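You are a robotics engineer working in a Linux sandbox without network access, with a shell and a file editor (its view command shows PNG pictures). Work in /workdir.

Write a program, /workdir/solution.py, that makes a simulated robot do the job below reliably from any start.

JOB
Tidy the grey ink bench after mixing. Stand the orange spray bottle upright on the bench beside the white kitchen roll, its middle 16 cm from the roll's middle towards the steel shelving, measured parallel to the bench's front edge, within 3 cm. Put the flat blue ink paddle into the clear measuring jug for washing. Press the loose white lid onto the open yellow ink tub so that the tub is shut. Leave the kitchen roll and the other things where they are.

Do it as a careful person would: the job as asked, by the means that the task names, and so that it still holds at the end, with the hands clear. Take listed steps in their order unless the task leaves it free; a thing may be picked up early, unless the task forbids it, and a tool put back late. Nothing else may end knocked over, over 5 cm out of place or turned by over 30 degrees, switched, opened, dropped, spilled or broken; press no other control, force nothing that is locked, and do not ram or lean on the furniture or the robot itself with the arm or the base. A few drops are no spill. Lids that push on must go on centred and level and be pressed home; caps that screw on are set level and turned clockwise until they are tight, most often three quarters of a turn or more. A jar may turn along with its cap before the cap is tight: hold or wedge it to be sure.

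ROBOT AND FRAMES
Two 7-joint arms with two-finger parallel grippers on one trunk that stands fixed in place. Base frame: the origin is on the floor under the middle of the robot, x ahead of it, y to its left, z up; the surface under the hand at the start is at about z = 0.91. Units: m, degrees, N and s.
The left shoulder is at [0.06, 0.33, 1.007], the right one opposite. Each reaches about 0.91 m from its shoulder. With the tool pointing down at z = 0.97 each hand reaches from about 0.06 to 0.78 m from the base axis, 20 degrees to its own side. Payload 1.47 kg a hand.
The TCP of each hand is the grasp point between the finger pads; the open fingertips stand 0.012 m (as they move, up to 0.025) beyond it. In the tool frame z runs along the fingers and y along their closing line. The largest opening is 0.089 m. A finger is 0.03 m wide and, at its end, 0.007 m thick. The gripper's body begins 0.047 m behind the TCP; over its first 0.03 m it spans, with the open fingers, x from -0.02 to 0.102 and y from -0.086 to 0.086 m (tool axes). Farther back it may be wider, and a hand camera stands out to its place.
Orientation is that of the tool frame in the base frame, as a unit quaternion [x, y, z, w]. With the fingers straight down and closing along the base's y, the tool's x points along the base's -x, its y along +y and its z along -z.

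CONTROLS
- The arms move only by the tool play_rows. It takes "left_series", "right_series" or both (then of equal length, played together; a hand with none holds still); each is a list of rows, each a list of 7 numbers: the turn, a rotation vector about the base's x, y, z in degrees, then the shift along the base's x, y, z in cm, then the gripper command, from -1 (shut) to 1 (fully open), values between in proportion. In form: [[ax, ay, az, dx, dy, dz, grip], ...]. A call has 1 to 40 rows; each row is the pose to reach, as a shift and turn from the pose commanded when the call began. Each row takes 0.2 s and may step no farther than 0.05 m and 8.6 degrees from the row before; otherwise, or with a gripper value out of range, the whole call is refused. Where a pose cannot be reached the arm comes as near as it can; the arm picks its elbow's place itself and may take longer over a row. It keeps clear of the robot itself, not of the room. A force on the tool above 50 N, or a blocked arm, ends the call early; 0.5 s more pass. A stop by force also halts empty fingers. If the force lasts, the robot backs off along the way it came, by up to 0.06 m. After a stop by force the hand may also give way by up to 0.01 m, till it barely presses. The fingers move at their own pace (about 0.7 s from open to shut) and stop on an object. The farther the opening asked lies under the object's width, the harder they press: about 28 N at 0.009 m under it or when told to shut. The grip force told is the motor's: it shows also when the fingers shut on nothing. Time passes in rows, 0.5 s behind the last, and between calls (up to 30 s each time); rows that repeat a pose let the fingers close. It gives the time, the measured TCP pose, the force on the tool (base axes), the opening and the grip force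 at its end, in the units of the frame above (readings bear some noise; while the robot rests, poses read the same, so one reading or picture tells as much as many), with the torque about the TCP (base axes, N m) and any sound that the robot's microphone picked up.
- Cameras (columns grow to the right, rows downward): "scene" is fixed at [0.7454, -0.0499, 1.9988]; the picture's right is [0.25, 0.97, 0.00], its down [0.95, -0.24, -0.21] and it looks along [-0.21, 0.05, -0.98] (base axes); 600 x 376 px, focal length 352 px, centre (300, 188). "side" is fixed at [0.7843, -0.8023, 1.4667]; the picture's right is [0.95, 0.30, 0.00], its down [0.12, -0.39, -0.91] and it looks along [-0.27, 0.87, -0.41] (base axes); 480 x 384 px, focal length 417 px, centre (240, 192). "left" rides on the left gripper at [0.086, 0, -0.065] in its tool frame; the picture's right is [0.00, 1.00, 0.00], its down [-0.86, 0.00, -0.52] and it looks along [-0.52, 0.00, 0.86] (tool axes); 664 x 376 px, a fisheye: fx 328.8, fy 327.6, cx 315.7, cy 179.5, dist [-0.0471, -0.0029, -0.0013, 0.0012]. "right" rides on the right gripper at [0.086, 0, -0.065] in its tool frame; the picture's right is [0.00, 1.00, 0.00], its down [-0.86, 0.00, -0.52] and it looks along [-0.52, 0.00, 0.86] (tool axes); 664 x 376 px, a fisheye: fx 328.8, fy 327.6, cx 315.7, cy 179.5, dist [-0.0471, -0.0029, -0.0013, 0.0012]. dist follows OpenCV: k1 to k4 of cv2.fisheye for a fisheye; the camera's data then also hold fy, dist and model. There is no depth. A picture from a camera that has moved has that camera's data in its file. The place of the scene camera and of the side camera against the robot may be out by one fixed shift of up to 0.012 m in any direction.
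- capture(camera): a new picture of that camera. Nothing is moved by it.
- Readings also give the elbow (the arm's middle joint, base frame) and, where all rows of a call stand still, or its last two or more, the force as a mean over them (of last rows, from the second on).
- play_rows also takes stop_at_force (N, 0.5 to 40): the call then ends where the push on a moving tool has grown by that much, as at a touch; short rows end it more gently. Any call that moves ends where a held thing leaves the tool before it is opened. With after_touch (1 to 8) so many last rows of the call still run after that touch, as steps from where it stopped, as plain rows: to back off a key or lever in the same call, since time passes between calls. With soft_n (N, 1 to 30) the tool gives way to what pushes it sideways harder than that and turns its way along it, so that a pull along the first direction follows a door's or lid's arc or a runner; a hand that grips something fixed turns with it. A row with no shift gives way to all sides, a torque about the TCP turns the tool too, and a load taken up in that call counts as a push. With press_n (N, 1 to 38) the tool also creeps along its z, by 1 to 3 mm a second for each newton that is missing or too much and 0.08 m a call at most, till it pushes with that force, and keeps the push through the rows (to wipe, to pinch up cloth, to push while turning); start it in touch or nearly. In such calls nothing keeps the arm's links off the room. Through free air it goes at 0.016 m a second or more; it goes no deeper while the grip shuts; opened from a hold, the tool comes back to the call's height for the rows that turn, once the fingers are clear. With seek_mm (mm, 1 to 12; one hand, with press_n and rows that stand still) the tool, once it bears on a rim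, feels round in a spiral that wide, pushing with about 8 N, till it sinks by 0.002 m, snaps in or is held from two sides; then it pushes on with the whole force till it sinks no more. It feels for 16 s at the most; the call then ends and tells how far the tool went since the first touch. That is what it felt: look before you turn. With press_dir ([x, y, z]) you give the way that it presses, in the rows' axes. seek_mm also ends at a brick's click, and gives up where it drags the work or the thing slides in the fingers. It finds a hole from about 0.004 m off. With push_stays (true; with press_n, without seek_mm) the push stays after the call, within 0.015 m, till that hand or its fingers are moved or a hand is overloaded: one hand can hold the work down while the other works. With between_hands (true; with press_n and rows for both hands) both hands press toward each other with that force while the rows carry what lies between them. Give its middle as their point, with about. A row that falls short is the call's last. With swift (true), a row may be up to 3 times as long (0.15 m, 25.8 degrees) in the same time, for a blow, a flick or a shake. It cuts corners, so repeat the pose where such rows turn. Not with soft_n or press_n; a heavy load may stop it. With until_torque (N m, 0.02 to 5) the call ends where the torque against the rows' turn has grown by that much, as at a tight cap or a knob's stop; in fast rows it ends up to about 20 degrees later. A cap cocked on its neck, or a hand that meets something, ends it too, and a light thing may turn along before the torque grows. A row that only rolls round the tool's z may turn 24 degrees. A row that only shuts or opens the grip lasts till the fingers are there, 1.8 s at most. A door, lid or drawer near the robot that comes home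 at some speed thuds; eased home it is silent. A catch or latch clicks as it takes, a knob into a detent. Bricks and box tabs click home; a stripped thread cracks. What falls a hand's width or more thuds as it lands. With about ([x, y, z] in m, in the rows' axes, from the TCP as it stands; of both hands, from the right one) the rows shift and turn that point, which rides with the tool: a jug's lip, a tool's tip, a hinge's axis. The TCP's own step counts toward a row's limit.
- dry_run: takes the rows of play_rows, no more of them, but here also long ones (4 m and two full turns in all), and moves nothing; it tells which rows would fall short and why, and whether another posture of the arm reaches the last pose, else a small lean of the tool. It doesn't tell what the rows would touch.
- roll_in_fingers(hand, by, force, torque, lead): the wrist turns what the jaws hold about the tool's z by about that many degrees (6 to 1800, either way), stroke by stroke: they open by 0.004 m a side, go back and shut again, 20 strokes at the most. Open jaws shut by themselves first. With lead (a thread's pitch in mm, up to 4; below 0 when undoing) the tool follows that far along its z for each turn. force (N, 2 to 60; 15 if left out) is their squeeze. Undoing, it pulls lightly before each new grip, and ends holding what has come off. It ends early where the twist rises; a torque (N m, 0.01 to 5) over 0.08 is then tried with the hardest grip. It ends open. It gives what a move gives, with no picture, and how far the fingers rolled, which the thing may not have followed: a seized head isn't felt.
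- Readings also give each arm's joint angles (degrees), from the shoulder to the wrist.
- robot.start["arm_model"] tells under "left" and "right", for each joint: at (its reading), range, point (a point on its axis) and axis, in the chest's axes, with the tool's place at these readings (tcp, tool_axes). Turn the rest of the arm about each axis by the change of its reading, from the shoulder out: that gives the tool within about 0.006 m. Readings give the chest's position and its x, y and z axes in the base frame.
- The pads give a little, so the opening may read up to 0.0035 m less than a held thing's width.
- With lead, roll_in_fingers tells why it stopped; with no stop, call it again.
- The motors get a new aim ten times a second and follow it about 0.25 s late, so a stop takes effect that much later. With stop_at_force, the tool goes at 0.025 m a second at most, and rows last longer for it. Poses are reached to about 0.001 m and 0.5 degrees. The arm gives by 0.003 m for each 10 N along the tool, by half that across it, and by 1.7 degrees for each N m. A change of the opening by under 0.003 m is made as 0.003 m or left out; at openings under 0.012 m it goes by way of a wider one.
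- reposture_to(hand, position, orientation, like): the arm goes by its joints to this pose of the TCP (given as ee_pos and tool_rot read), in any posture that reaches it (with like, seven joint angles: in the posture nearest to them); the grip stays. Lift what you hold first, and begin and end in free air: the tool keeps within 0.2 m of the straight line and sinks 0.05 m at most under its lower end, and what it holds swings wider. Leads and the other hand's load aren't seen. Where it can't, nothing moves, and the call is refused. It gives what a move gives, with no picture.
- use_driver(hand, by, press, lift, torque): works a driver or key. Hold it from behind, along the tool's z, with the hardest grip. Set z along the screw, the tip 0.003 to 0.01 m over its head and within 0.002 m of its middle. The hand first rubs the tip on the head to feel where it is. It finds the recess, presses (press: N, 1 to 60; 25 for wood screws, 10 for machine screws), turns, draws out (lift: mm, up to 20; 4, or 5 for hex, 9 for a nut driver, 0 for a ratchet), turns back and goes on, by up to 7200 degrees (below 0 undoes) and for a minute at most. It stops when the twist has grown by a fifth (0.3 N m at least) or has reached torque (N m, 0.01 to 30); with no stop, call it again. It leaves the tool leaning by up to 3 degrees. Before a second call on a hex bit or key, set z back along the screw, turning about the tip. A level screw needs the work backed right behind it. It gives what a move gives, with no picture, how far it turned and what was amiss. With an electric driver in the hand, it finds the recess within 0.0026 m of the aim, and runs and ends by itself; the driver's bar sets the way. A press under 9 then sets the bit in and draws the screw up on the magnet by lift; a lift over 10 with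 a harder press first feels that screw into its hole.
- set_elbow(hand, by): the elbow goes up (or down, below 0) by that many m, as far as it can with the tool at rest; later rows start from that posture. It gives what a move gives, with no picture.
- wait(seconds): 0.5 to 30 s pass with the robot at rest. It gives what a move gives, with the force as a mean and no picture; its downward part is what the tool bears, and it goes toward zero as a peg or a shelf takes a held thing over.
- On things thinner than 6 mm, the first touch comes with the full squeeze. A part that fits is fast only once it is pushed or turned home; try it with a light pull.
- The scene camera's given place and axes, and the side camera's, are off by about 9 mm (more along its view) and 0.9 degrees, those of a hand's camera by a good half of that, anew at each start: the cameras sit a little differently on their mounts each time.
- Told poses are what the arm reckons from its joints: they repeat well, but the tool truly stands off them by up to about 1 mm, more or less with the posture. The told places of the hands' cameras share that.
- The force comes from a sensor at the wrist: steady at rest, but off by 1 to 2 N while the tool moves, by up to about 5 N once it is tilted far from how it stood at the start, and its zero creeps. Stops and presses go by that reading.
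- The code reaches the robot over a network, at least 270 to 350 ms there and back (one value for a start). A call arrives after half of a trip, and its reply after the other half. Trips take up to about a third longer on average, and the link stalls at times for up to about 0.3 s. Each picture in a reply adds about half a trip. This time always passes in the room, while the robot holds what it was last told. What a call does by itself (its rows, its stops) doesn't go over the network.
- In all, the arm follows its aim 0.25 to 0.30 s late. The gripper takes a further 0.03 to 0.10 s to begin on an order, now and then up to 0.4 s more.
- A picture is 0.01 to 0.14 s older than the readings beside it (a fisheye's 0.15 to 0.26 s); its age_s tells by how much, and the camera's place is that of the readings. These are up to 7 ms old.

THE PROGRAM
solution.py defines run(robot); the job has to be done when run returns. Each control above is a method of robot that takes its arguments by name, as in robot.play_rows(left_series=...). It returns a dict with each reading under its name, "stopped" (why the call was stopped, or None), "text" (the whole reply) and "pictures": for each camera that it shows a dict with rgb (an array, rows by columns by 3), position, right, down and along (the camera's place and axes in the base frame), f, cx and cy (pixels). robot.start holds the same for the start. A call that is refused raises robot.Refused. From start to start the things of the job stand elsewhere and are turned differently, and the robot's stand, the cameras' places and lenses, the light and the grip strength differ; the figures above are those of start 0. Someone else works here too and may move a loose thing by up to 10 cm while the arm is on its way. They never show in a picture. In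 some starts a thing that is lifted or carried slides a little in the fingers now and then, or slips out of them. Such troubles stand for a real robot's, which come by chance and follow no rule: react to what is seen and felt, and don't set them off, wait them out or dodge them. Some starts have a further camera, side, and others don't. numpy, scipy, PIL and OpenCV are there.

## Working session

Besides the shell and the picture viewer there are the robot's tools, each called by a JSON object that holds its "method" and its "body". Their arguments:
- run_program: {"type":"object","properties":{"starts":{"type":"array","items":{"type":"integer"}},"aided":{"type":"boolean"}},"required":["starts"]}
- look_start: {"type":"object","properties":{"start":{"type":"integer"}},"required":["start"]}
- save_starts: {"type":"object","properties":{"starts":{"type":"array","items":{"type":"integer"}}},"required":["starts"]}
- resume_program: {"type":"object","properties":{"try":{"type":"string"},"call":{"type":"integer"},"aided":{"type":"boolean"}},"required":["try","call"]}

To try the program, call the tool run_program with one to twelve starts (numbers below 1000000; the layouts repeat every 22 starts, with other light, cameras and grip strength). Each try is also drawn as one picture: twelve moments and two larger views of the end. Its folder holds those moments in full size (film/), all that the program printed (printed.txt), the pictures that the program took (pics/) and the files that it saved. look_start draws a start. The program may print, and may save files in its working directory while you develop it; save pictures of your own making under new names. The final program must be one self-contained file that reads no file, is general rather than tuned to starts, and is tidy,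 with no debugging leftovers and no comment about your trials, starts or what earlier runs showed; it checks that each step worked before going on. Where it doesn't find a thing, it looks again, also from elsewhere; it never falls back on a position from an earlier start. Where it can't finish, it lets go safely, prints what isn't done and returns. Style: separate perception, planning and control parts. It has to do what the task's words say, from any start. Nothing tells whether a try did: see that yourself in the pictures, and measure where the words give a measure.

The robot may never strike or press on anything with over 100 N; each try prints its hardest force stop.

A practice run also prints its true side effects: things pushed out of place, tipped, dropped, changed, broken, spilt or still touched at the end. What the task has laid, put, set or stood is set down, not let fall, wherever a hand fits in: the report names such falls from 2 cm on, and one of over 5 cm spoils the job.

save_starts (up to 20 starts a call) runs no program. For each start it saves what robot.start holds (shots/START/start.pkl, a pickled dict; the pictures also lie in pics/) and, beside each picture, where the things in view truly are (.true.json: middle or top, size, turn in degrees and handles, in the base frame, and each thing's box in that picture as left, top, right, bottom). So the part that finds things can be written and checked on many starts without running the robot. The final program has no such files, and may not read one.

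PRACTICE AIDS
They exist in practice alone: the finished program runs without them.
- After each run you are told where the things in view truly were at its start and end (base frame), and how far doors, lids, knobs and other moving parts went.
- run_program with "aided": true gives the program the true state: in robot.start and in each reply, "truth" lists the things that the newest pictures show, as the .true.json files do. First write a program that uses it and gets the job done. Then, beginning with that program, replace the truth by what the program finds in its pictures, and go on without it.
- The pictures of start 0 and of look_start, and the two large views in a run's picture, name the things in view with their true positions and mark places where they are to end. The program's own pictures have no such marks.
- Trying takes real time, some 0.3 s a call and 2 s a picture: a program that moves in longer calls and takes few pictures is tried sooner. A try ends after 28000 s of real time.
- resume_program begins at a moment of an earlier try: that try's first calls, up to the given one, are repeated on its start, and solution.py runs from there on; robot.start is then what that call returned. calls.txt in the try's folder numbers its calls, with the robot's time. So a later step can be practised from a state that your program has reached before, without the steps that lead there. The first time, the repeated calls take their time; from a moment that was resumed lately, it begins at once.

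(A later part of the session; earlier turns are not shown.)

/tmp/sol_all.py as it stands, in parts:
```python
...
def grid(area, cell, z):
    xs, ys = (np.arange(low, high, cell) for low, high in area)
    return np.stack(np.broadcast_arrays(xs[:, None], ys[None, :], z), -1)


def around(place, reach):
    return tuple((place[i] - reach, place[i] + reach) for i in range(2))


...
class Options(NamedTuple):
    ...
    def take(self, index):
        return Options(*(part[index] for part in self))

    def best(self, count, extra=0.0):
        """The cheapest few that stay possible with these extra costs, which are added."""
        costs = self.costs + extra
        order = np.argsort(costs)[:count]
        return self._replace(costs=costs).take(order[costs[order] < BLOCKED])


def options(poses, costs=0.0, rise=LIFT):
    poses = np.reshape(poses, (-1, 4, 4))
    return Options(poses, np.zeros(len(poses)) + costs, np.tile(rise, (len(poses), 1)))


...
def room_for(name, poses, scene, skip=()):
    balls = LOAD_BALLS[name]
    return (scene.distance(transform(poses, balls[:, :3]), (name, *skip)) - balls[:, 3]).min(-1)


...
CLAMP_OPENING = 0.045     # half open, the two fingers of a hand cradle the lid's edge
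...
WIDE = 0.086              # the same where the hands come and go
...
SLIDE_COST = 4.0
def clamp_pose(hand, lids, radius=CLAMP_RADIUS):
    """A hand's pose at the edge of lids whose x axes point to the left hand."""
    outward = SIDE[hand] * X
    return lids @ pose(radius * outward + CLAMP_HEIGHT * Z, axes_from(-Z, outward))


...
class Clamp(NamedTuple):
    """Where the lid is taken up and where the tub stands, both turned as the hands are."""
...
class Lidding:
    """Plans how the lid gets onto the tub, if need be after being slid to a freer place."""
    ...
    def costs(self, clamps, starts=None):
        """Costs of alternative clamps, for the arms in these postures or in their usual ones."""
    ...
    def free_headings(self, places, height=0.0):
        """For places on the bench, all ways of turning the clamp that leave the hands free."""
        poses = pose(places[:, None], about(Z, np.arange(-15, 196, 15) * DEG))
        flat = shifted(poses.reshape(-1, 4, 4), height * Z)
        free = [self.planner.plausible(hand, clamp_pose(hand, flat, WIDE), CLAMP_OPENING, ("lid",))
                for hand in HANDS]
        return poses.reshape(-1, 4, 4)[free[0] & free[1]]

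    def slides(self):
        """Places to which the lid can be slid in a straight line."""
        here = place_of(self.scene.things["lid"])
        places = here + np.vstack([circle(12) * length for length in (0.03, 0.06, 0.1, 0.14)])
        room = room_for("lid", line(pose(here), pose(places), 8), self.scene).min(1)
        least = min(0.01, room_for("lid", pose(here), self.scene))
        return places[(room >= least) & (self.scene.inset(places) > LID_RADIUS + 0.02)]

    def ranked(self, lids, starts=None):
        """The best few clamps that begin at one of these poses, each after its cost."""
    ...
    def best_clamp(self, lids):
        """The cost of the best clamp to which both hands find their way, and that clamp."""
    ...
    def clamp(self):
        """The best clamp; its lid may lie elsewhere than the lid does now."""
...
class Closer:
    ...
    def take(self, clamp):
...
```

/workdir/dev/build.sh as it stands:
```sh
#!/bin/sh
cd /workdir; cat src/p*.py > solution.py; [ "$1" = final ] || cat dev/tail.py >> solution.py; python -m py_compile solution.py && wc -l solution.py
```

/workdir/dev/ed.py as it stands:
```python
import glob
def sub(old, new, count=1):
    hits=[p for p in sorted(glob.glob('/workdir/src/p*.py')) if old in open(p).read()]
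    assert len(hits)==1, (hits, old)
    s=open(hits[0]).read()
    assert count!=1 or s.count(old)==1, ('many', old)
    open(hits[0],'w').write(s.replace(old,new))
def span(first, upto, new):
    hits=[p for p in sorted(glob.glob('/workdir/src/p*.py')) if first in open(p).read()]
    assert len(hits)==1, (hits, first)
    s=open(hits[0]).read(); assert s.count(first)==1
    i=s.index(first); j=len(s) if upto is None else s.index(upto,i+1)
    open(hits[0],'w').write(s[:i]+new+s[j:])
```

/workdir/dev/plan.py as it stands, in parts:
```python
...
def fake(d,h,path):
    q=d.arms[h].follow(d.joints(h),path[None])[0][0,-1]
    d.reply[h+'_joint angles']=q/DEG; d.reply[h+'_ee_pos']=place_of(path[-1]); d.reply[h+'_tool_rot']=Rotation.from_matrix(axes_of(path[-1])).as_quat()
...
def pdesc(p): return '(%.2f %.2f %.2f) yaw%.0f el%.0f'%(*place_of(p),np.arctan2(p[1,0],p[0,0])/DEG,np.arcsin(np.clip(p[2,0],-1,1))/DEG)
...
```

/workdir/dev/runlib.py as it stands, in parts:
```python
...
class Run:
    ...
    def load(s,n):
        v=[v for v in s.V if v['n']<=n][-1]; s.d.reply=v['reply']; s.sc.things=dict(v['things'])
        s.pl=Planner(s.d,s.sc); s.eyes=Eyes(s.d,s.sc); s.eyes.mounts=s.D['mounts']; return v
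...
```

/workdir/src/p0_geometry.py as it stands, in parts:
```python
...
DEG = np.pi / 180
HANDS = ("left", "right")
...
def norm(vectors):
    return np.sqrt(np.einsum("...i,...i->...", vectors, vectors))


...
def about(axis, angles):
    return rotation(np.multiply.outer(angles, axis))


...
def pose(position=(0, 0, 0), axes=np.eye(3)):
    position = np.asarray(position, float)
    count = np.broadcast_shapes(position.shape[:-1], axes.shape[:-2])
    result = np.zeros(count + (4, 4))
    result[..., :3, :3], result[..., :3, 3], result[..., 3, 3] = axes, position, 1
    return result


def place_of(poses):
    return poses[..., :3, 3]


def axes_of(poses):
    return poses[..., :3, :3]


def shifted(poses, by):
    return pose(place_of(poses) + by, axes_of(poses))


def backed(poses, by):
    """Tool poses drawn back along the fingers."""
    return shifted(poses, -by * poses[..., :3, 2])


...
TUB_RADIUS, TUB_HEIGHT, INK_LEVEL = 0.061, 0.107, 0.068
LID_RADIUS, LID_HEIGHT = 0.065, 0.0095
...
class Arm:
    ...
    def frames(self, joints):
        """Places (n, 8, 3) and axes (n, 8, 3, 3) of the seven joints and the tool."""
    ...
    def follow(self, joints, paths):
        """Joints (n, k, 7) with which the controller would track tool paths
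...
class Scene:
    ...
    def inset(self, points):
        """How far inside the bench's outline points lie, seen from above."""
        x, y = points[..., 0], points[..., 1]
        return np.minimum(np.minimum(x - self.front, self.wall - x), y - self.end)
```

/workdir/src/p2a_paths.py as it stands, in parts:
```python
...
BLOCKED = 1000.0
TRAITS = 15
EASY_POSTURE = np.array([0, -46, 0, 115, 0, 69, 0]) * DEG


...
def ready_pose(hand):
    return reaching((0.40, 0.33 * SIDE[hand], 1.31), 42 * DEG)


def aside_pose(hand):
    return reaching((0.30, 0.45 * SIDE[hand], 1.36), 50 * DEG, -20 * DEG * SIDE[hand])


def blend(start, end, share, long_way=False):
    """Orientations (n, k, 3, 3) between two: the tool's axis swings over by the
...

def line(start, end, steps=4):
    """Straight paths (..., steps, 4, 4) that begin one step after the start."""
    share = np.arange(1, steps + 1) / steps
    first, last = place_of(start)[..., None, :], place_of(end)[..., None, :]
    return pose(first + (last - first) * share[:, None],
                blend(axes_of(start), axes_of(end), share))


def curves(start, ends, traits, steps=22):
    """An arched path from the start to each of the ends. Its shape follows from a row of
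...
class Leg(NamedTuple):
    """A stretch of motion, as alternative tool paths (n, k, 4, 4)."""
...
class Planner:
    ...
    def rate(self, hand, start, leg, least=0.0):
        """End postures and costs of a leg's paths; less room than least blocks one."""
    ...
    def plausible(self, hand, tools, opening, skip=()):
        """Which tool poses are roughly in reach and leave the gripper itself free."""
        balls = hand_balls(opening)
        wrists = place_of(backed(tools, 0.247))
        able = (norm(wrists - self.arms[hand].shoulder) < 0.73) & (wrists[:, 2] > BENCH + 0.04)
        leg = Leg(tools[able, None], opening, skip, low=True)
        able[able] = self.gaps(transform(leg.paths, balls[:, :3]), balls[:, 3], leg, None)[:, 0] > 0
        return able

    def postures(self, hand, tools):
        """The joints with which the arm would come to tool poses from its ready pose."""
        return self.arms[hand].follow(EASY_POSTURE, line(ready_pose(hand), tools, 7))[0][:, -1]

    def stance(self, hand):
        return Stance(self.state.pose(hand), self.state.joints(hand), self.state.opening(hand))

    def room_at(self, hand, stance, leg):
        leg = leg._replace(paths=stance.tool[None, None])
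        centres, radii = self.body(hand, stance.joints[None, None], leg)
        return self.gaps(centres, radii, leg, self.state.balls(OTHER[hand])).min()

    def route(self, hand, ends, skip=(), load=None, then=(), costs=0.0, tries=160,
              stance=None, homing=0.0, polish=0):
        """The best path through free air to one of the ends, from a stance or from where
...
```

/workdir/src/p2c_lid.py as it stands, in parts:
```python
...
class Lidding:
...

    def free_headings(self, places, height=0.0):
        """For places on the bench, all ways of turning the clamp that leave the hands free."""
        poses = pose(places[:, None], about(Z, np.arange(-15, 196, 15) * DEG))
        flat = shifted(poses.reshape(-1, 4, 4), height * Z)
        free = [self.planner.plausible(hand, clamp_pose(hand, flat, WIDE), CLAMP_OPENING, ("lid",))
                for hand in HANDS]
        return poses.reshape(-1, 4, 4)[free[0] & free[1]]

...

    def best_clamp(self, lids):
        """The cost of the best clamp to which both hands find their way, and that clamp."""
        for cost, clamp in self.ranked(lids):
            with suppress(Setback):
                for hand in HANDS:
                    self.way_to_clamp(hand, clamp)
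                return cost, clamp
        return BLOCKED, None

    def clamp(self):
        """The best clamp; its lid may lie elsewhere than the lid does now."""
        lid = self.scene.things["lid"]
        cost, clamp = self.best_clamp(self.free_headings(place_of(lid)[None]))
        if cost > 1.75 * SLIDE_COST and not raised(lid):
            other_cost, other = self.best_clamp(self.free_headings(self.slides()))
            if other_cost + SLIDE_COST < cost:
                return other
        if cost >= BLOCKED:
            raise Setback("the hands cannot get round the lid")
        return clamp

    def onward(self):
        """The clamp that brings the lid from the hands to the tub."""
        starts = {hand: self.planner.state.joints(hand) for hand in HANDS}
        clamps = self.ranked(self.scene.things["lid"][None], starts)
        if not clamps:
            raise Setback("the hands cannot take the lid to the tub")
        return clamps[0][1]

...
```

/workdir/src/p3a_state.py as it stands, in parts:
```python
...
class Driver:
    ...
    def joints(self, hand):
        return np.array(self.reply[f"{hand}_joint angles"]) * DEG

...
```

View /workdir/runs/029_start21/film.png

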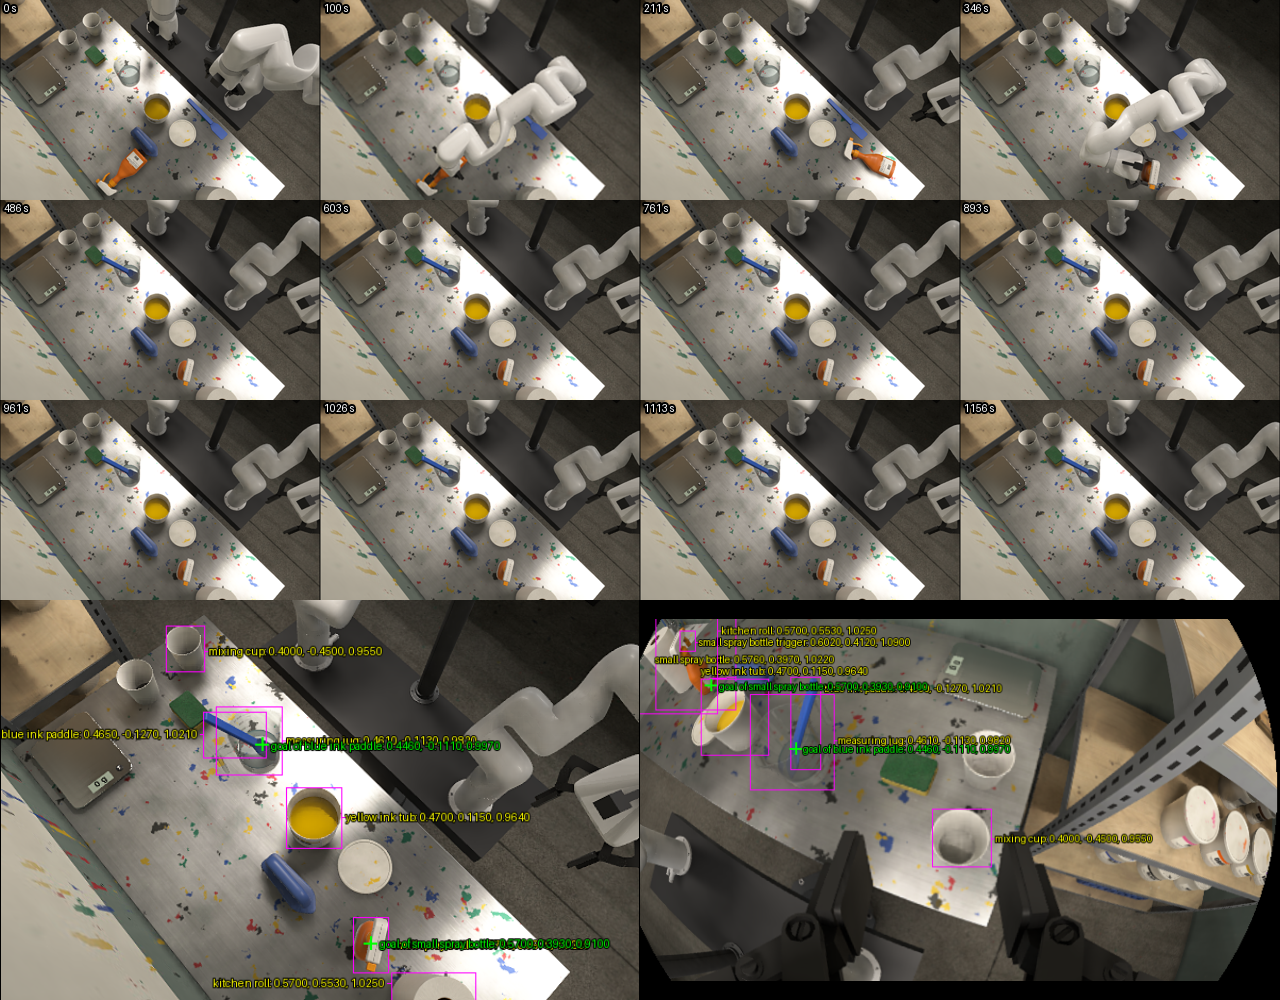

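```bash
cd /workdir/dev; cat > t7.py <<'EOF'
from far2 import *
from plan import fake,gdesc,pdesc
r=Run('029_start21'); r.load(196)
print({n:pdesc(p) for n,p in r.sc.things.items()}, r.sc.front)
for h in HANDS: print(h,np.round(r.d.joints(h)/DEG),pdesc(r.d.pose(h)))
L=Lidding(r.pl)
tubs=L.free_headings(place_of(r.sc.things['tub'])[None],TUB_HEIGHT); print('tubs',[pdesc(t) for t in tubs])
print('here',[pdesc(t) for t in L.free_headings(place_of(r.sc.things['lid'])[None])])
S=L.slides(); print(np.round(S[:,:2],2).tolist())
F=L.free_headings(S); print([pdesc(t) for t in F])
for cost,c in L.ranked(F): print(round(cost,2),pdesc(c.lid),pdesc(c.tub))
for lid in F[:4]:
  for tub in tubs[:]:
    c=Clamp(lid[None],tub[None]); o=[]
    for hand in HANDS:
        legs=L.legs(hand,c); q=r.pl.postures(hand,legs[0].paths[:,0])
        for leg in legs:
            q,cost=r.pl.rate(hand,q,leg); o.append(round(float(cost[0]),1))
    print(pdesc(lid),pdesc(tub),o,L.costs(c))
EOF
python t7.py
```

```text
{'paddle': '(0.47 -0.13 1.02) yaw138 el-58', 'brush': '(0.61 0.19 0.91) yaw86 el0', 'tub': '(0.47 0.12 0.91) yaw0 el0', 'roll': '(0.57 0.55 0.91) yaw0 el0', 'lid': '(0.45 0.27 0.91) yaw0 el0', 'jug': '(0.45 -0.11 0.91) yaw-8 el0', 'bottle': '(0.57 0.39 0.91) yaw-61 el90'} 0.2790000000000001
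left [  14.   -7.   -8.  102.    5.   92. -118.] (0.46 0.27 1.10) yaw-124 el9
right [ 18. -58. -24. 105.  -2.  83. -25.] (0.30 -0.45 1.36) yaw20 el50
tubs ['(0.47 0.12 0.91) yaw-15 el0', '(0.47 0.12 0.91) yaw0 el0', '(0.47 0.12 0.91) yaw15 el0', '(0.47 0.12 0.91) yaw30 el0', '(0.47 0.12 0.91) yaw45 el0', '(0.47 0.12 0.91) yaw60 el0', '(0.47 0.12 0.91) yaw75 el0', '(0.47 0.12 0.91) yaw90 el0', '(0.47 0.12 0.91) yaw105 el0', '(0.47 0.12 0.91) yaw120 el0', '(0.47 0.12 0.91) yaw135 el0', '(0.47 0.12 0.91) yaw150 el0', '(0.47 0.12 0.91) yaw165 el0', '(0.47 0.12 0.91) yaw180 el0']
here ['(0.45 0.27 0.91) yaw0 el0']
[[0.48, 0.27], [0.48, 0.29], [0.46, 0.3], [0.45, 0.3], [0.43, 0.3], [0.42, 0.29], [0.42, 0.27], [0.42, 0.26], [0.43, 0.25], [0.48, 0.26], [0.51, 0.27], [0.5, 0.3], [0.45, 0.33], [0.42, 0.32], [0.4, 0.3], [0.39, 0.27], [0.4, 0.24], [0.45, 0.37], [0.4, 0.36], [0.45, 0.41], [0.38, 0.39]]
['(0.48 0.27 0.91) yaw-15 el0', '(0.48 0.27 0.91) yaw0 el0', '(0.42 0.29 0.91) yaw0 el0', '(0.42 0.29 0.91) yaw15 el0', '(0.42 0.29 0.91) yaw60 el0', '(0.42 0.27 0.91) yaw0 el0', '(0.42 0.27 0.91) yaw15 el0', '(0.42 0.26 0.91) yaw0 el0', '(0.42 0.26 0.91) yaw15 el0', '(0.43 0.25 0.91) yaw0 el0', '(0.43 0.25 0.91) yaw15 el0', '(0.43 0.25 0.91) yaw30 el0', '(0.48 0.26 0.91) yaw-15 el0', '(0.48 0.26 0.91) yaw0 el0', '(0.48 0.26 0.91) yaw15 el0', '(0.42 0.32 0.91) yaw75 el0', '(0.40 0.30 0.91) yaw-15 el0', '(0.40 0.30 0.91) yaw0 el0', '(0.40 0.30 0.91) yaw45 el0', '(0.40 0.30 0.91) yaw60 el0', '(0.40 0.30 0.91) yaw75 el0', '(0.39 0.27 0.91) yaw-15 el0', '(0.39 0.27 0.91) yaw0 el0', '(0.39 0.27 0.91) yaw15 el0', '(0.39 0.27 0.91) yaw60 el0', '(0.40 0.24 0.91) yaw15 el0', '(0.40 0.24 0.91) yaw30 el0', '(0.40 0.36 0.91) yaw45 el0', '(0.40 0.36 0.91) yaw60 el0', '(0.40 0.36 0.91) yaw75 el0', '(0.40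 0.36 0.91) yaw90 el0', '(0.38 0.39 0.91) yaw60 el0', '(0.38 0.39 0.91) yaw75 el0']
(0.48 0.27 0.91) yaw-15 el0 (0.47 0.12 0.91) yaw-15 el0 [1.7, 0.5, 0.3, 0.2, 1001.2, 1001.2, 1001.3, 1001.1] [1000.]
(0.48 0.27 0.91) yaw-15 el0 (0.47 0.12 0.91) yaw0 el0 [1.7, 0.5, 0.3, 0.2, 1001.2, 1001.2, 1000.6, 0.2] [1000.]
(0.48 0.27 0.91) yaw-15 el0 (0.47 0.12 0.91) yaw15 el0 [1.7, 0.5, 0.3, 0.2, 1001.2, 1001.2, 1001.4, 1001.1] [1000.]
(0.48 0.27 0.91) yaw-15 el0 (0.47 0.12 0.91) yaw30 el0 [1.7, 0.5, 0.3, 0.2, 1001.2, 1001.2, 1000.6, 0.3] [1000.]
(0.48 0.27 0.91) yaw-15 el0 (0.47 0.12 0.91) yaw45 el0 [1.7, 0.5, 0.3, 0.2, 1001.2, 1001.2, 1001.4, 1001.1] [1000.]
(0.48 0.27 0.91) yaw-15 el0 (0.47 0.12 0.91) yaw60 el0 [1.7, 0.5, 0.3, 0.2, 1001.2, 1001.2, 1001.4, 1001.1] [1000.]
(0.48 0.27 0.91) yaw-15 el0 (0.47 0.12 0.91) yaw75 el0 [1.7, 0.5, 0.4, 0.3, 1001.2, 1001.2, 1001.4, 1001.1] [1000.]
(0.48 0.27 0.91) yaw-15 el0 (0.47 0.12 0.91) yaw90 el0 [1.7, 0.5, 0.7, 0.2, 1001.2, 1001.2, 1001.4, 1001.1] [1000.]
(0.48 0.27 0.91) yaw-15 el0 (0.47 0.12 0.91) yaw105 el0 [1.7, 0.5, 1.0, 0.2, 1001.2, 1001.2, 1001.5, 1001.1] [1000.]
(0.48 0.27 0.91) yaw-15 el0 (0.47 0.12 0.91) yaw120 el0 [1.7, 0.5, 1.5, 0.2, 1001.2, 1001.2, 1001.5, 1001.1] [1000.]
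(0.48 0.27 0.91) yaw-15 el0 (0.47 0.12 0.91) yaw135 el0 [1.7, 0.5, 4.4, 0.3, 1001.2, 1001.2, 1001.5, 1001.2] [1000.]
(0.48 0.27 0.91) yaw-15 el0 (0.47 0.12 0.91) yaw150 el0 [1.7, 0.5, 1001.3, 0.8, 1001.2, 1001.2, 1001.5, 1001.1] [1000.]
(0.48 0.27 0.91) yaw-15 el0 (0.47 0.12 0.91) yaw165 el0 [1.7, 0.5, 1001.5, 1001.1, 1001.2, 1001.2, 1001.7, 1001.2] [1000.]
(0.48 0.27 0.91) yaw-15 el0 (0.47 0.12 0.91) yaw180 el0 [1.7, 0.5, 0.5, 0.2, 1001.2, 1001.2, 1001.6, 1001.2] [1000.]
(0.48 0.27 0.91) yaw0 el0 (0.47 0.12 0.91) yaw-15 el0 [9.8, 1.0, 0.3, 0.2, 1001.7, 1001.8, 1002.0, 1001.7] [1000.]
(0.48 0.27 0.91) yaw0 el0 (0.47 0.12 0.91) yaw0 el0 [9.8, 1.0, 0.3, 0.2, 1001.7, 1001.8, 1001.7, 1001.5] [1000.]
(0.48 0.27 0.91) yaw0 el0 (0.47 0.12 0.91) yaw15 el0 [9.8, 1.0, 0.3, 0.2, 1001.7, 1001.8, 1001.7, 1001.5] [1000.]
(0.48 0.27 0.91) yaw0 el0 (0.47 0.12 0.91) yaw30 el0 [9.8, 1.0, 0.3, 0.2, 1001.7, 1001.8, 1001.7, 1001.5] [1000.]
(0.48 0.27 0.91) yaw0 el0 (0.47 0.12 0.91) yaw45 el0 [9.8, 1.0, 0.4, 0.2, 1001.7, 1001.8, 1001.8, 1001.4] [1000.]
(0.48 0.27 0.91) yaw0 el0 (0.47 0.12 0.91) yaw60 el0 [9.8, 1.0, 0.5, 0.2, 1001.7, 1001.8, 1001.9, 0.8] [1000.]
(0.48 0.27 0.91) yaw0 el0 (0.47 0.12 0.91) yaw75 el0 [9.8, 1.0, 0.7, 0.3, 1001.7, 1001.8, 1001.9, 0.7] [1000.]
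(0.48 0.27 0.91) yaw0 el0 (0.47 0.12 0.91) yaw90 el0 [9.8, 1.0, 1.0, 0.2, 1001.7, 1001.8, 1001.9, 0.7] [1000.]
(0.48 0.27 0.91) yaw0 el0 (0.47 0.12 0.91) yaw105 el0 [9.8, 1.0, 5.8, 0.2, 1001.7, 1001.8, 1002.1, 1001.7] [1000.]
(0.48 0.27 0.91) yaw0 el0 (0.47 0.12 0.91) yaw120 el0 [9.8, 1.0, 4.3, 0.2, 1001.7, 1001.8, 1002.1, 1001.7] [1000.]
(0.48 0.27 0.91) yaw0 el0 (0.47 0.12 0.91) yaw135 el0 [9.8, 1.0, 1010.3, 0.3, 1001.7, 1001.8, 1002.1, 1001.7] [1000.]
(0.48 0.27 0.91) yaw0 el0 (0.47 0.12 0.91) yaw150 el0 [9.8, 1.0, 1001.2, 0.8, 1001.7, 1001.8, 1002.1, 1001.9] [1000.]
(0.48 0.27 0.91) yaw0 el0 (0.47 0.12 0.91) yaw165 el0 [9.8, 1.0, 1001.5, 1001.1, 1001.7, 1001.8, 1002.1, 1001.9] [1000.]
(0.48 0.27 0.91) yaw0 el0 (0.47 0.12 0.91) yaw180 el0 [9.8, 1.0, 1001.5, 1001.1, 1001.7, 1001.8, 1002.3, 1001.9] [1000.]
(0.42 0.29 0.91) yaw0 el0 (0.47 0.12 0.91) yaw-15 el0 [1.4, 0.6, 0.3, 0.2, 1001.5, 1001.7, 1001.8, 1001.7] [1000.]
(0.42 0.29 0.91) yaw0 el0 (0.47 0.12 0.91) yaw0 el0 [1.4, 0.6, 0.3, 0.2, 1001.5, 1001.7, 1002.0, 1001.8] [1000.]
(0.42 0.29 0.91) yaw0 el0 (0.47 0.12 0.91) yaw15 el0 [1.4, 0.6, 0.3, 0.2, 1001.5, 1001.7, 1002.0, 1001.7] [1000.]
(0.42 0.29 0.91) yaw0 el0 (0.47 0.12 0.91) yaw30 el0 [1.4, 0.6, 0.3, 0.2, 1001.5, 1001.7, 1001.7, 1001.5] [1000.]
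(0.42 0.29 0.91) yaw0 el0 (0.47 0.12 0.91) yaw45 el0 [1.4, 0.6, 0.3, 0.2, 1001.5, 1001.7, 1001.7, 1.1] [1000.]
(0.42 0.29 0.91) yaw0 el0 (0.47 0.12 0.91) yaw60 el0 [1.4, 0.6, 0.3, 0.2, 1001.5, 1001.7, 1001.7, 0.7] [1000.]
(0.42 0.29 0.91) yaw0 el0 (0.47 0.12 0.91) yaw75 el0 [1.4, 0.6, 0.4, 0.3, 1001.5, 1001.7, 1001.8, 0.6] [1000.]
(0.42 0.29 0.91) yaw0 el0 (0.47 0.12 0.91) yaw90 el0 [1.4, 0.6, 1.1, 0.2, 1001.5, 1001.7, 1001.8, 0.7] [1000.]
(0.42 0.29 0.91) yaw0 el0 (0.47 0.12 0.91) yaw105 el0 [1.4, 0.6, 5.4, 0.2, 1001.5, 1001.7, 1001.9, 0.7] [1000.]
(0.42 0.29 0.91) yaw0 el0 (0.47 0.12 0.91) yaw120 el0 [1.4, 0.6, 1010.1, 0.2, 1001.5, 1001.7, 1001.9, 0.8] [1000.]
(0.42 0.29 0.91) yaw0 el0 (0.47 0.12 0.91) yaw135 el0 [1.4, 0.6, 1010.3, 0.3, 1001.5, 1001.7, 1002.0, 1.5] [1000.]
(0.42 0.29 0.91) yaw0 el0 (0.47 0.12 0.91) yaw150 el0 [1.4, 0.6, 1010.9, 0.6, 1001.5, 1001.7, 1002.1, 1001.8] [1000.]
(0.42 0.29 0.91) yaw0 el0 (0.47 0.12 0.91) yaw165 el0 [1.4, 0.6, 1001.5, 1001.1, 1001.5, 1001.7, 1002.2, 1002.1] [1000.]
(0.42 0.29 0.91) yaw0 el0 (0.47 0.12 0.91) yaw180 el0 [1.4, 0.6, 1001.5, 1001.1, 1001.5, 1001.7, 1002.2, 1001.7] [1000.]
(0.42 0.29 0.91) yaw15 el0 (0.47 0.12 0.91) yaw-15 el0 [4.6, 1.0, 0.3, 0.2, 1001.5, 1001.7, 1001.8, 1001.6] [1000.]
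(0.42 0.29 0.91) yaw15 el0 (0.47 0.12 0.91) yaw0 el0 [4.6, 1.0, 0.3, 0.2, 1001.5, 1001.7, 1001.8, 1001.7] [1000.]
(0.42 0.29 0.91) yaw15 el0 (0.47 0.12 0.91) yaw15 el0 [4.6, 1.0, 0.3, 0.2, 1001.5, 1001.7, 1001.8, 1001.7] [1000.]
(0.42 0.29 0.91) yaw15 el0 (0.47 0.12 0.91) yaw30 el0 [4.6, 1.0, 0.3, 0.2, 1001.5, 1001.7, 1001.9, 1001.7] [1000.]
(0.42 0.29 0.91) yaw15 el0 (0.47 0.12 0.91) yaw45 el0 [4.6, 1.0, 0.3, 0.2, 1001.5, 1001.7, 1001.9, 1001.7] [1000.]
(0.42 0.29 0.91) yaw15 el0 (0.47 0.12 0.91) yaw60 el0 [4.6, 1.0, 0.4, 0.2, 1001.5, 1001.7, 1001.9, 1001.7] [1000.]
(0.42 0.29 0.91) yaw15 el0 (0.47 0.12 0.91) yaw75 el0 [4.6, 1.0, 0.6, 0.3, 1001.5, 1001.7, 1002.0, 1001.7] [1000.]
(0.42 0.29 0.91) yaw15 el0 (0.47 0.12 0.91) yaw90 el0 [4.6, 1.0, 5.4, 0.2, 1001.5, 1001.7, 1002.0, 1001.7] [1000.]
(0.42 0.29 0.91) yaw15 el0 (0.47 0.12 0.91) yaw105 el0 [4.6, 1.0, 1010.2, 0.2, 1001.5, 1001.7, 1002.0, 1001.7] [1000.]
(0.42 0.29 0.91) yaw15 el0 (0.47 0.12 0.91) yaw120 el0 [4.6, 1.0, 1010.3, 0.2, 1001.5, 1001.7, 1002.0, 1001.6] [1000.]
(0.42 0.29 0.91) yaw15 el0 (0.47 0.12 0.91) yaw135 el0 [4.6, 1.0, 1010.4, 0.3, 1001.5, 1001.7, 1002.0, 1001.7] [1000.]
(0.42 0.29 0.91) yaw15 el0 (0.47 0.12 0.91) yaw150 el0 [4.6, 1.0, 1010.9, 0.6, 1001.5, 1001.7, 1002.0, 1001.7] [1000.]
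(0.42 0.29 0.91) yaw15 el0 (0.47 0.12 0.91) yaw165 el0 [4.6, 1.0, 1001.5, 1001.1, 1001.5, 1001.7, 1002.0, 1001.4] [1000.]
(0.42 0.29 0.91) yaw15 el0 (0.47 0.12 0.91) yaw180 el0 [4.6, 1.0, 1001.5, 1001.1, 1001.5, 1001.7, 1002.1, 1001.5] [1000.]
```

```bash
cd /workdir/dev; cat > e3.py <<'EOF'
from ed import *
sub('''def line(start, end, steps=4):''','''def line(start, end, steps=4, long_way=False):''')
sub('''                blend(axes_of(start), axes_of(end), share))


def curves''','''                blend(axes_of(start), axes_of(end), share, long_way))


def curves''')
span('    def postures(self, hand, tools):','    def stance(self','''    def postures(self, hand, tools):
        """The joints with which the arm would come to tool poses from its ready pose. The
        tool twists the long way round where the wrist does not turn far enough otherwise."""
        arm, ready = self.arms[hand], ready_pose(hand)
        joints = arm.follow(EASY_POSTURE, line(ready, tools, 7))[0][:, -1]
        wound = np.abs(joints[:, 6]) > arm.limits[1, 6] - 5 * DEG
        if wound.any():
            joints[wound] = arm.follow(EASY_POSTURE, line(ready, tools[wound], 9, True))[0][:, -1]
        return joints

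''')
EOF
python e3.py; ./build.sh; cat > t7.py <<'EOF'
from far2 import *
from plan import fake,gdesc,pdesc
r=Run('029_start21'); r.load(196)
for h in HANDS: fake(r.d,h,r.pl.route(h,aside_pose(h),homing=1).path)
L=Lidding(r.pl)
tubs=L.free_headings(place_of(r.sc.things['tub'])[None],TUB_HEIGHT)
S=L.slides()
F=L.free_headings(S)
for cost,c in L.ranked(F): print(round(cost,2),pdesc(c.lid),pdesc(c.tub))
for lid in F[::2]:
    tub=tubs[np.argmax(tubs[:,:3,0]@lid[:3,0])]
    c=Clamp(lid[None],tub[None]); o=[]; qs=[]
    for hand in HANDS:
        legs=L.legs(hand,c); q=r.pl.postures(hand,legs[0].paths[:,0]); qs.append(np.round(q[0]/DEG).astype(int).tolist())
        for leg in legs:
            q,cost=r.pl.rate(hand,q,leg); o.append(min(99,round(float(cost[0]),1)))
    print(pdesc(lid)[:-4],o,L.costs(c),qs[1])
EOF
python t7.py
```

```text
2447 solution.py
(0.48 0.27 0.91) yaw-15 [1.7, 0.5, 0.3, 0.2, 99, 99, 99, 99] [1000.] [64, 70, 24, 2, -26, 106, -100]
(0.42 0.29 0.91) yaw0 [1.4, 0.6, 0.3, 0.2, 0.4, 99, 99, 0.2] [1000.] [54, 54, 35, 36, -28, 95, -106]
(0.42 0.29 0.91) yaw60 [1.3, 2.1, 99, 0.2, 99, 4.0, 1.0, 0.6] [1000.] [-86, -48, 116, 65, 42, 89, 160]
(0.42 0.27 0.91) yaw15 [1.0, 0.4, 0.3, 0.2, 0.2, 0.4, 0.4, 0.3] [1000.] [47, 39, 31, 61, -19, 84, -121]
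(0.42 0.26 0.91) yaw15 [0.7, 0.3, 0.3, 0.2, 0.2, 0.3, 0.4, 0.2] [1000.] [45, 36, 29, 67, -17, 82, -123]
(0.43 0.25 0.91) yaw15 [0.7, 0.3, 0.3, 0.2, 0.2, 0.3, 0.3, 0.2] [1000.] [44, 34, 28, 69, -15, 81, -125]
(0.48 0.26 0.91) yaw-15 [3.8, 1.4, 0.3, 0.2, 99, 99, 99, 99] [1000.] [61, 68, 31, 7, -30, 106, -101]
(0.48 0.26 0.91) yaw15 [5.9, 5.2, 0.4, 0.2, 1.5, 99, 0.4, 0.2] [1000.] [45, 43, 28, 54, -19, 87, -128]
(0.40 0.30 0.91) yaw-15 [0.8, 0.2, 0.3, 0.2, 99, 99, 99, 0.2] [1000.] [69, 69, 36, 5, -36, 107, -92]
(0.40 0.30 0.91) yaw45 [4.8, 9.8, 99, 0.2, 0.3, 0.4, 99, 99] [1000.] [49, 36, 25, 65, -15, 82, -154]
(0.40 0.30 0.91) yaw75 [0.3, 0.2, 0.6, 0.3, 99, 2.3, 0.8, 0.6] [1000.] [-87, -47, 119, 64, 39, 89, 146]
(0.39 0.27 0.91) yaw0 [0.8, 0.6, 0.3, 0.2, 0.2, 99, 99, 99] [1000.] [48, 43, 37, 57, -24, 86, -101]
(0.39 0.27 0.91) yaw60 [0.7, 0.5, 2.1, 0.2, 99, 99, 4.4, 0.6] [1000.] [-74, -45, 108, 76, 42, 87, 158]
(0.40 0.24 0.91) yaw30 [3.2, 3.1, 0.3, 0.2, 0.2, 0.2, 0.4, 0.3] [1000.] [47, 24, 22, 82, -9, 75, -141]
(0.40 0.36 0.91) yaw60 [1.2, 1.3, 99, 0.2, 99, 99, 99, 99] [1000.] [57, 56, 27, 29, -22, 97, -170]
(0.40 0.36 0.91) yaw90 [0.2, 0.2, 0.4, 0.2, 99, 99, 99, 0.8] [1000.] [-118, -67, 134, 9, 44, 107, 146]
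(0.38 0.39 0.91) yaw75 [0.2, 0.2, 0.6, 0.3, 99, 99, 99, 99] [1000.] [-116, -69, 133, 4, 47, 109, 165]
```

```bash
cd /workdir/dev; cat data.py | head -30; (cp ../solution.py /tmp/sol_old.py; time python plan.py > /tmp/plan_old.txt 2>&1); cut -c1-110 /tmp/plan_old.txt
```

```text
import sys,pickle,glob,time,os
import numpy as np
np.set_printoptions(precision=4,suppress=True,linewidth=190)
def load_src(parts=None):
    g={}
    fs=sorted(glob.glob('/workdir/src/p*.py'))
    src=''.join(open(f).read() for f in fs)
    open('/tmp/sol_all.py','w').write(src)
    sys.path.insert(0,'/tmp'); import sol_all; return sol_all
S=load_src()
globals().update({k:v for k,v in vars(S).items() if not k.startswith('__')})
class R: pass
NAMES={'small spray bottle':'bottle','blue ink paddle':'paddle','measuring jug':'jug','yellow ink tub':'tub','yellow ink tub lid':'lid','kitchen roll':'roll','scrubbing brush':'brush','ink bench worktop':'bench'}
def truths(T):
    T=T.values() if isinstance(T,dict) else T
    o={NAMES[t['name']]:t for t in T if t['name'] in NAMES}
    if 'jug' in o:
        j=o['jug']; a=j['yaw']*DEG; j['axis']=np.array(j['centre'])-0.015*np.array([np.cos(a),np.sin(a),0])
    return o
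def allballs(d):
    b=[d.balls(h) for h in HANDS]; return np.vstack([x[0] for x in b]),np.r_[b[0][1],b[1][1]]
def survey(folder,cal=True):
    D=pickle.load(open(folder+'/survey.pkl','rb')); r=R(); r.start=D['start']; d=Driver(r)
    mf=folder+'/mounts.pkl'; M=pickle.load(open(mf,'rb')) if cal and os.path.exists(mf) else {}
    V=[]
    for c,p in r.start['pictures'].items(): V.append(View(c,p,allballs(d),M.get(c,np.eye(4)))); V[-1].tag='start'
    for t,c,p,st in D['log']:
        d.reply=st; V.append(View(c,p,allballs(d),M.get(c,np.eye(4)))); V[-1].tag=t
    return V,truths(D['truth'])
FOLD=sorted(glob.glob('/workdir/runs/011_*'))+[f'/workdir/runs/010_start{i}' for i in (0,1,3,4,9)]
110 bottle right c27.7 w23.3 x0.085 z0.000 tilt35 cam+1 room 31 -> (0.47 0.21 0.94) yaw95 el-5 room 37 [ 32  4
110 bottle left c4.9 w2.5 x0.085 z0.003 tilt-35 cam-1 room 32 -> (0.65 0.23 0.91) yaw-120 el90 room 30 [ 35  2
110 paddle left c20.7 w18.6 x-0.080 z0.023 tilt-5 cam+1 room 26 -> (0.47 0.31 0.92) yaw97 el0 room 37 [  8  -6
110 paddle right c6.2 w4.3 x-0.089 z0.024 tilt15 cam-1 room 37 -> (0.76 -0.23 1.03) yaw-165 el-63 room 37 [  6
111 bottle left c28.4 w24.3 x0.085 z0.000 tilt30 cam+1 room 25 -> (0.43 0.52 0.94) yaw-49 el-5 room 37 [ 16  -
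111 bottle left c5.7 w4.0 x0.085 z0.003 tilt-15 cam+1 room 35 -> (0.68 0.29 0.91) yaw-120 el90 room 27 [ 29  2
111 paddle left c6.1 w4.4 x-0.109 z0.025 tilt25 cam-1 room 37 -> (0.86 -0.09 1.03) yaw-30 el-63 room 30 [ 26  
112 bottle left c27.7 w26.2 x0.085 z0.003 tilt15 cam+1 room 37 -> (0.53 0.15 0.94) yaw-157 el-5 room 30 [  12 
112 bottle left c9.0 w5.8 x0.085 z0.003 tilt-35 cam-1 room 33 -> (0.60 0.36 0.91) yaw-135 el90 room 21 [  9  -
112 paddle right c5.2 w3.5 x-0.091 z0.025 tilt20 cam+1 room 35 -> (0.56 -0.08 1.03) yaw165 el-63 room 35 [  28
113 bottle left c23.4 w21.6 x0.085 z0.000 tilt25 cam+1 room 34 -> (0.49 0.41 0.94) yaw-37 el-5 room 28 [  2   
113 bottle left c5.9 w3.3 x0.085 z0.003 tilt-35 cam-1 room 35 -> (0.62 0.37 0.91) yaw-105 el90 room 28 [  3  1
113 paddle right c7.0 w4.0 x-0.086 z0.024 tilt10 cam-1 room 27 -> (0.66 -0.19 1.03) yaw-150 el-63 room 37 [ 22
114 bottle left c38.3 w23.2 x0.073 z-0.002 tilt-5 cam-1 room 7 -> (0.72 0.31 0.94) yaw-113 el-5 room 37 [  0  
114 bottle left c5.7 w3.5 x0.085 z0.000 tilt-35 cam-1 room 37 -> (0.52 0.24 0.91) yaw-120 el90 room 21 [ 35   
114 paddle left c9.5 w6.4 x-0.080 z0.023 tilt-5 cam-1 room 27 -> (0.76 -0.05 1.03) yaw135 el-63 room 27 [ 34  
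115 bottle left c27.5 w25.8 x0.085 z0.003 tilt15 cam+1 room 37 -> (0.37 0.53 0.94) yaw-65 el-5 room 34 [ 22 -2
115 bottle left c7.9 w4.0 x0.085 z0.003 tilt-35 cam-1 room 22 -> (0.57 0.33 0.91) yaw-135 el90 room 21 [  0  -
115 paddle right c6.4 w3.6 x-0.107 z0.025 tilt20 cam+1 room 21 -> (0.66 -0.09 1.03) yaw180 el-63 room 37 [  21
116 bottle left c25.8 w23.5 x0.085 z0.003 tilt15 cam+1 room 37 -> (0.34 0.47 0.94) yaw-40 el-5 room 37 [  2 -2
116 bottle left c7.8 w3.7 x0.085 z0.003 tilt-35 cam-1 room 30 -> (0.59 0.31 0.91) yaw-120 el90 room 21 [ 23   
116 paddle right c5.8 w3.8 x-0.105 z0.024 tilt15 cam+1 room 28 -> (0.60 -0.12 1.03) yaw180 el-63 room 37 [  31
117 bottle left c26.7 w26.0 x0.085 z0.000 tilt20 cam+1 room 37 -> (0.44 0.21 0.94) yaw94 el-5 room 37 [ 22 -13
117 bottle left c9.2 w6.3 x0.085 z0.003 tilt-30 cam-1 room 25 -> (0.59 0.21 0.91) yaw-120 el90 room 11 [ 54  1
117 paddle right c8.1 w5.4 x-0.109 z0.025 tilt25 cam+1 room 37 -> (0.81 -0.26 1.03) yaw-45 el-63 room 37 [ 36 
118 bottle left c25.8 w23.5 x0.085 z0.003 tilt25 cam+1 room 28 -> (0.53 -0.02 0.94) yaw-53 el-5 room 37 [ 24  
118 bottle right c7.9 w5.0 x0.085 z0.003 tilt-35 cam-1 room 37 -> (0.60 0.28 0.91) yaw-150 el90 room 21 [  38 
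118 paddle left c9.9 w7.3 x-0.105 z0.024 tilt15 cam+1 room 26 -> (0.78 -0.03 1.03) yaw30 el-63 room 37 [  41  
119 bottle left c40.1 w34.9 x0.085 z0.000 tilt35 cam+1 room 16 -> (0.42 0.04 0.94) yaw-10 el-5 room 9 [ 44   2
119 bottle left c13.8 w5.2 x0.085 z0.000 tilt-15 cam+1 room 7 -> (0.67 0.25 0.91) yaw-120 el90 room 30 [ 53  3
119 paddle left c15.4 w18.5 x-0.086 z0.024 tilt10 cam+1 room 37 -> (0.46 0.36 0.92) yaw92 el0 room 37 [ 54 -11
119 paddle right c5.8 w3.4 x-0.091 z0.025 tilt20 cam-1 room 37 -> (0.73 -0.18 1.03) yaw-165 el-63 room 37 [16 
120 bottle right c36.7 w28.6 x0.085 z-0.005 tilt40 cam+1 room 10 -> (0.46 0.29 0.94) yaw101 el-5 room 20 [ 51 
120 bottle left c7.2 w3.6 x0.085 z0.003 tilt-35 cam-1 room 19 -> (0.63 0.14 0.91) yaw-135 el90 room 21 [ 73  2
120 paddle right c7.6 w6.5 x-0.091 z0.024 tilt-15 cam-1 room 37 -> (0.84 -0.17 1.03) yaw-135 el-63 room 25 [  
real	9m6.627s
user	14m24.669s
sys	0m24.891s
```

```bash
cd /workdir/dev; cat > e4.py <<'EOF'
from ed import *
span('    def postures(self, hand, tools):','    def stance(self','''    def postures(self, hand, tools):
        """The joints with which the arm would come to tool poses, after swinging towards
        them. The tool twists the long way round where the wrist would run out of turn."""
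        arm = self.arms[hand]
        x, y, _ = (place_of(backed(tools, WRIST)) - arm.shoulder).T
        swung = EASY_POSTURE + np.outer(np.arctan2(y, x), np.eye(7)[0])
        starts = pose(*(part[:, 7] for part in arm.frames(swung)))
        joints = arm.follow(swung, line(starts, tools, 7))[0][:, -1]
        wound = np.abs(joints[:, 6]) > arm.limits[1, 6] - 5 * DEG
        if wound.any():
            paths = line(starts[wound], tools[wound], 9, long_way=True)
            joints[wound] = arm.follow(swung[wound], paths)[0][:, -1]
        return joints

''')
sub('wrists = place_of(backed(tools, 0.247))','wrists = place_of(backed(tools, WRIST))')
sub('TRAITS = 15\n','TRAITS = 15\nWRIST = 0.247    # how far the wrist lies behind the TCP\n')
EOF
python e4.py; ./build.sh; python t7.py; python - <<'EOF'
from far2 import *
r=Run('029_start21'); r.load(196)
for h in HANDS:
    p,a=r.d.arms[h].frames(EASY_POSTURE[None]); print(p[0,7],a[0,7].round(2).tolist(), ready_pose(h).round(2).tolist())
EOF
```

```text
2452 solution.py
(0.48 0.27 0.91) yaw-15 [1.7, 0.5, 0.3, 0.3, 99, 99, 99, 99] [1000.] [65, 50, -10, 39, 8, 90, -105]
(0.42 0.29 0.91) yaw0 [1.4, 0.6, 0.3, 0.2, 0.3, 99, 99, 0.2] [1000.] [70, 51, -13, 37, 10, 92, -117]
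(0.42 0.29 0.91) yaw60 [1.3, 2.1, 99, 0.2, 99, 99, 99, 99] [1000.] [75, 35, -25, 67, 14, 81, -188]
(0.42 0.27 0.91) yaw15 [1.0, 0.4, 0.3, 0.2, 0.2, 0.4, 0.4, 0.3] [1000.] [75, 37, -18, 62, 11, 83, -136]
(0.42 0.26 0.91) yaw15 [0.7, 0.3, 0.3, 0.2, 0.2, 0.3, 0.4, 0.3] [1000.] [76, 34, -19, 67, 11, 81, -137]
(0.43 0.25 0.91) yaw15 [0.7, 0.4, 0.3, 0.2, 0.2, 0.3, 0.4, 0.3] [1000.] [75, 33, -20, 69, 11, 80, -139]
(0.48 0.26 0.91) yaw-15 [3.8, 1.4, 0.3, 0.3, 99, 99, 99, 99] [1000.] [60, 71, -8, 1, 8, 107, -104]
(0.48 0.26 0.91) yaw15 [5.9, 5.2, 0.4, 0.2, 1.5, 99, 99, 99] [1000.] [69, 42, -17, 54, 12, 85, -141]
(0.40 0.30 0.91) yaw-15 [0.8, 0.2, 0.3, 0.2, 99, 99, 99, 0.2] [1000.] [72, 49, -9, 43, 7, 89, -99]
(0.40 0.30 0.91) yaw45 [4.8, 9.8, 99, 0.2, 0.6, 0.7, 99, 99] [1000.] [78, 36, -22, 65, 13, 82, -167]
(0.40 0.30 0.91) yaw75 [0.3, 0.2, 0.6, 0.3, 99, 99, 99, 99] [1000.] [76, 36, -26, 66, 15, 82, -202]
(0.39 0.27 0.91) yaw0 [0.8, 0.6, 0.3, 0.2, 0.2, 0.8, 99, 99] [1000.] [77, 39, -15, 58, 10, 84, -117]
(0.39 0.27 0.91) yaw60 [0.7, 0.5, 2.1, 0.2, 99, 99, 99, 0.7] [1000.] [40, 28, 29, 79, -13, 77, 189]
(0.40 0.24 0.91) yaw30 [3.2, 3.1, 0.3, 0.2, 0.2, 0.3, 0.8, 0.5] [1000.] [83, 25, -25, 82, 11, 76, -153]
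(0.40 0.36 0.91) yaw60 [1.2, 1.3, 99, 0.2, 99, 99, 99, 99] [1000.] [60, 56, 17, 29, -14, 96, 188]
(0.40 0.36 0.91) yaw90 [0.2, 0.2, 0.4, 0.2, 99, 99, 99, 99] [1000.] [61, 69, 13, 5, -13, 106, 152]
(0.38 0.39 0.91) yaw75 [0.2, 0.2, 0.6, 0.3, 99, 99, 99, 99] [1000.] [70, 54, -16, 34, 13, 93, -193]
[0.3993 0.33   1.3111] [[0.74, -0.0, 0.67], [0.0, -1.0, -0.0], [0.67, 0.0, -0.74]] [[0.74, 0.0, 0.67, 0.4], [0.0, -1.0, 0.0, 0.33], [0.67, 0.0, -0.74, 1.31], [0.0, 0.0, 0.0, 1.0]]
[ 0.3994 -0.3299  1.3111] [[0.74, 0.0, 0.67], [0.0, -1.0, -0.0], [0.67, 0.0, -0.74]] [[0.74, 0.0, 0.67, 0.4], [0.0, -1.0, 0.0, -0.33], [0.67, 0.0, -0.74, 1.31], [0.0, 0.0, 0.0, 1.0]]
```

```bash
cd /workdir/dev; cat > e5.py <<'EOF'
from ed import *
span('    def free_headings(self, places, height=0.0):','    def best_clamp(self','''    def free_headings(self, places, height=0.0, costs=0.0):
        """The best ways of turning the clamp so that both hands are free, at that height
        over any of some places, each of which has its cost."""
        headings = about(Z, np.arange(-15, 196, 15) * DEG)
        clamps = options(pose(places[:, None], headings),
                         np.repeat(np.broadcast_to(costs, len(places)), len(headings)))
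        for hand in HANDS:
            tools = clamp_pose(hand, shifted(clamps.poses, height * Z), WIDE)
            free = self.planner.plausible(hand, tools, CLAMP_OPENING, ("lid",))
            if not free.any():
                return clamps.take(free)
            leg = Leg(tools[free, None], CLAMP_OPENING, ("lid",), low=True, alone=True)
            _, more = self.planner.rate(hand, self.planner.postures(hand, tools[free]), leg)
            clamps = clamps.take(free).best(len(more), more / 2)
        return clamps.best(40)

    def slides(self):
        """Places to which the lid can be slid in a straight line, and their costs."""
        here = place_of(self.scene.things["lid"])
        places = grid(around(here, 0.21), 0.02, here[2]).reshape(-1, 3)
        room = room_for("lid", line(pose(here), pose(places), 12), self.scene).min(1)
        least = min(0.01, room_for("lid", pose(here), self.scene))
        places = places[(room >= least) & (self.scene.inset(places) > LID_RADIUS - 0.015)]
        return places, 12 * norm(places - here) + 60 * np.maximum(0.085 - self.scene.inset(places), 0)

    def ranked(self, lids, starts=None):
        """The best few clamps that begin at one of these options, each after its cost."""
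        tubs = self.free_headings(place_of(self.scene.things["tub"])[None], TUB_HEIGHT).poses
        turned = 1 - lids.poses[:, :3, 0] @ tubs[:, :3, 0].T
        first, last = np.nonzero(turned < 0.8)
        if not len(first):
            return []
        clamps = Clamp(lids.poses[first], tubs[last])
        costs = self.costs(clamps, starts) + lids.costs[first] + 2 * turned[first, last]
        return [(costs[i], Clamp(clamps.lid[i], clamps.tub[i]))
                for i in np.argsort(costs)[:10] if costs[i] < BLOCKED]

''')
sub('''            other_cost, other = self.best_clamp(self.free_headings(self.slides()))
''','''            places, costs = self.slides()
            other_cost, other = self.best_clamp(self.free_headings(places, costs=costs))
''')
sub('''self.ranked(self.scene.things["lid"][None], starts)''','''self.ranked(options(self.scene.things["lid"]), starts)''')
sub('if cost > 1.75 * SLIDE_COST and','if cost > 2 * SLIDE_COST and')
EOF
python e5.py; ./build.sh; cat > t7.py <<'EOF'
from far2 import *
from plan import fake,gdesc,pdesc
for name,n in (('029_start21',196),('027_start12',132)):
    r=Run(name); r.load(n)
    for h in HANDS: fake(r.d,h,r.pl.route(h,aside_pose(h),homing=1).path)
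    L=Lidding(r.pl); t=time.time()
    S,C=L.slides()
    F=L.free_headings(S,costs=C); print(len(S),len(F.poses),time.time()-t)
    for cost,c in L.ranked(F)[:5]: print(round(cost,2),pdesc(c.lid),pdesc(c.tub))
    t=time.time(); c=L.clamp(); print('->',pdesc(c.lid),pdesc(c.tub),time.time()-t)
EOF
python t7.py
```

```text
2460 solution.py
88 40 0.5116362571716309Traceback (most recent call last):
  File "/workdir/dev/t7.py", line 10, in <module>
    t=time.time(); c=L.clamp(); print('->',pdesc(c.lid),pdesc(c.tub),time.time()-t)
                     ~~~~~~~^^
  File "/tmp/sol_all.py", line 1653, in clamp
    raise Setback("the hands cannot get round the lid")
sol_all.Setback: the hands cannot get round the lid
```

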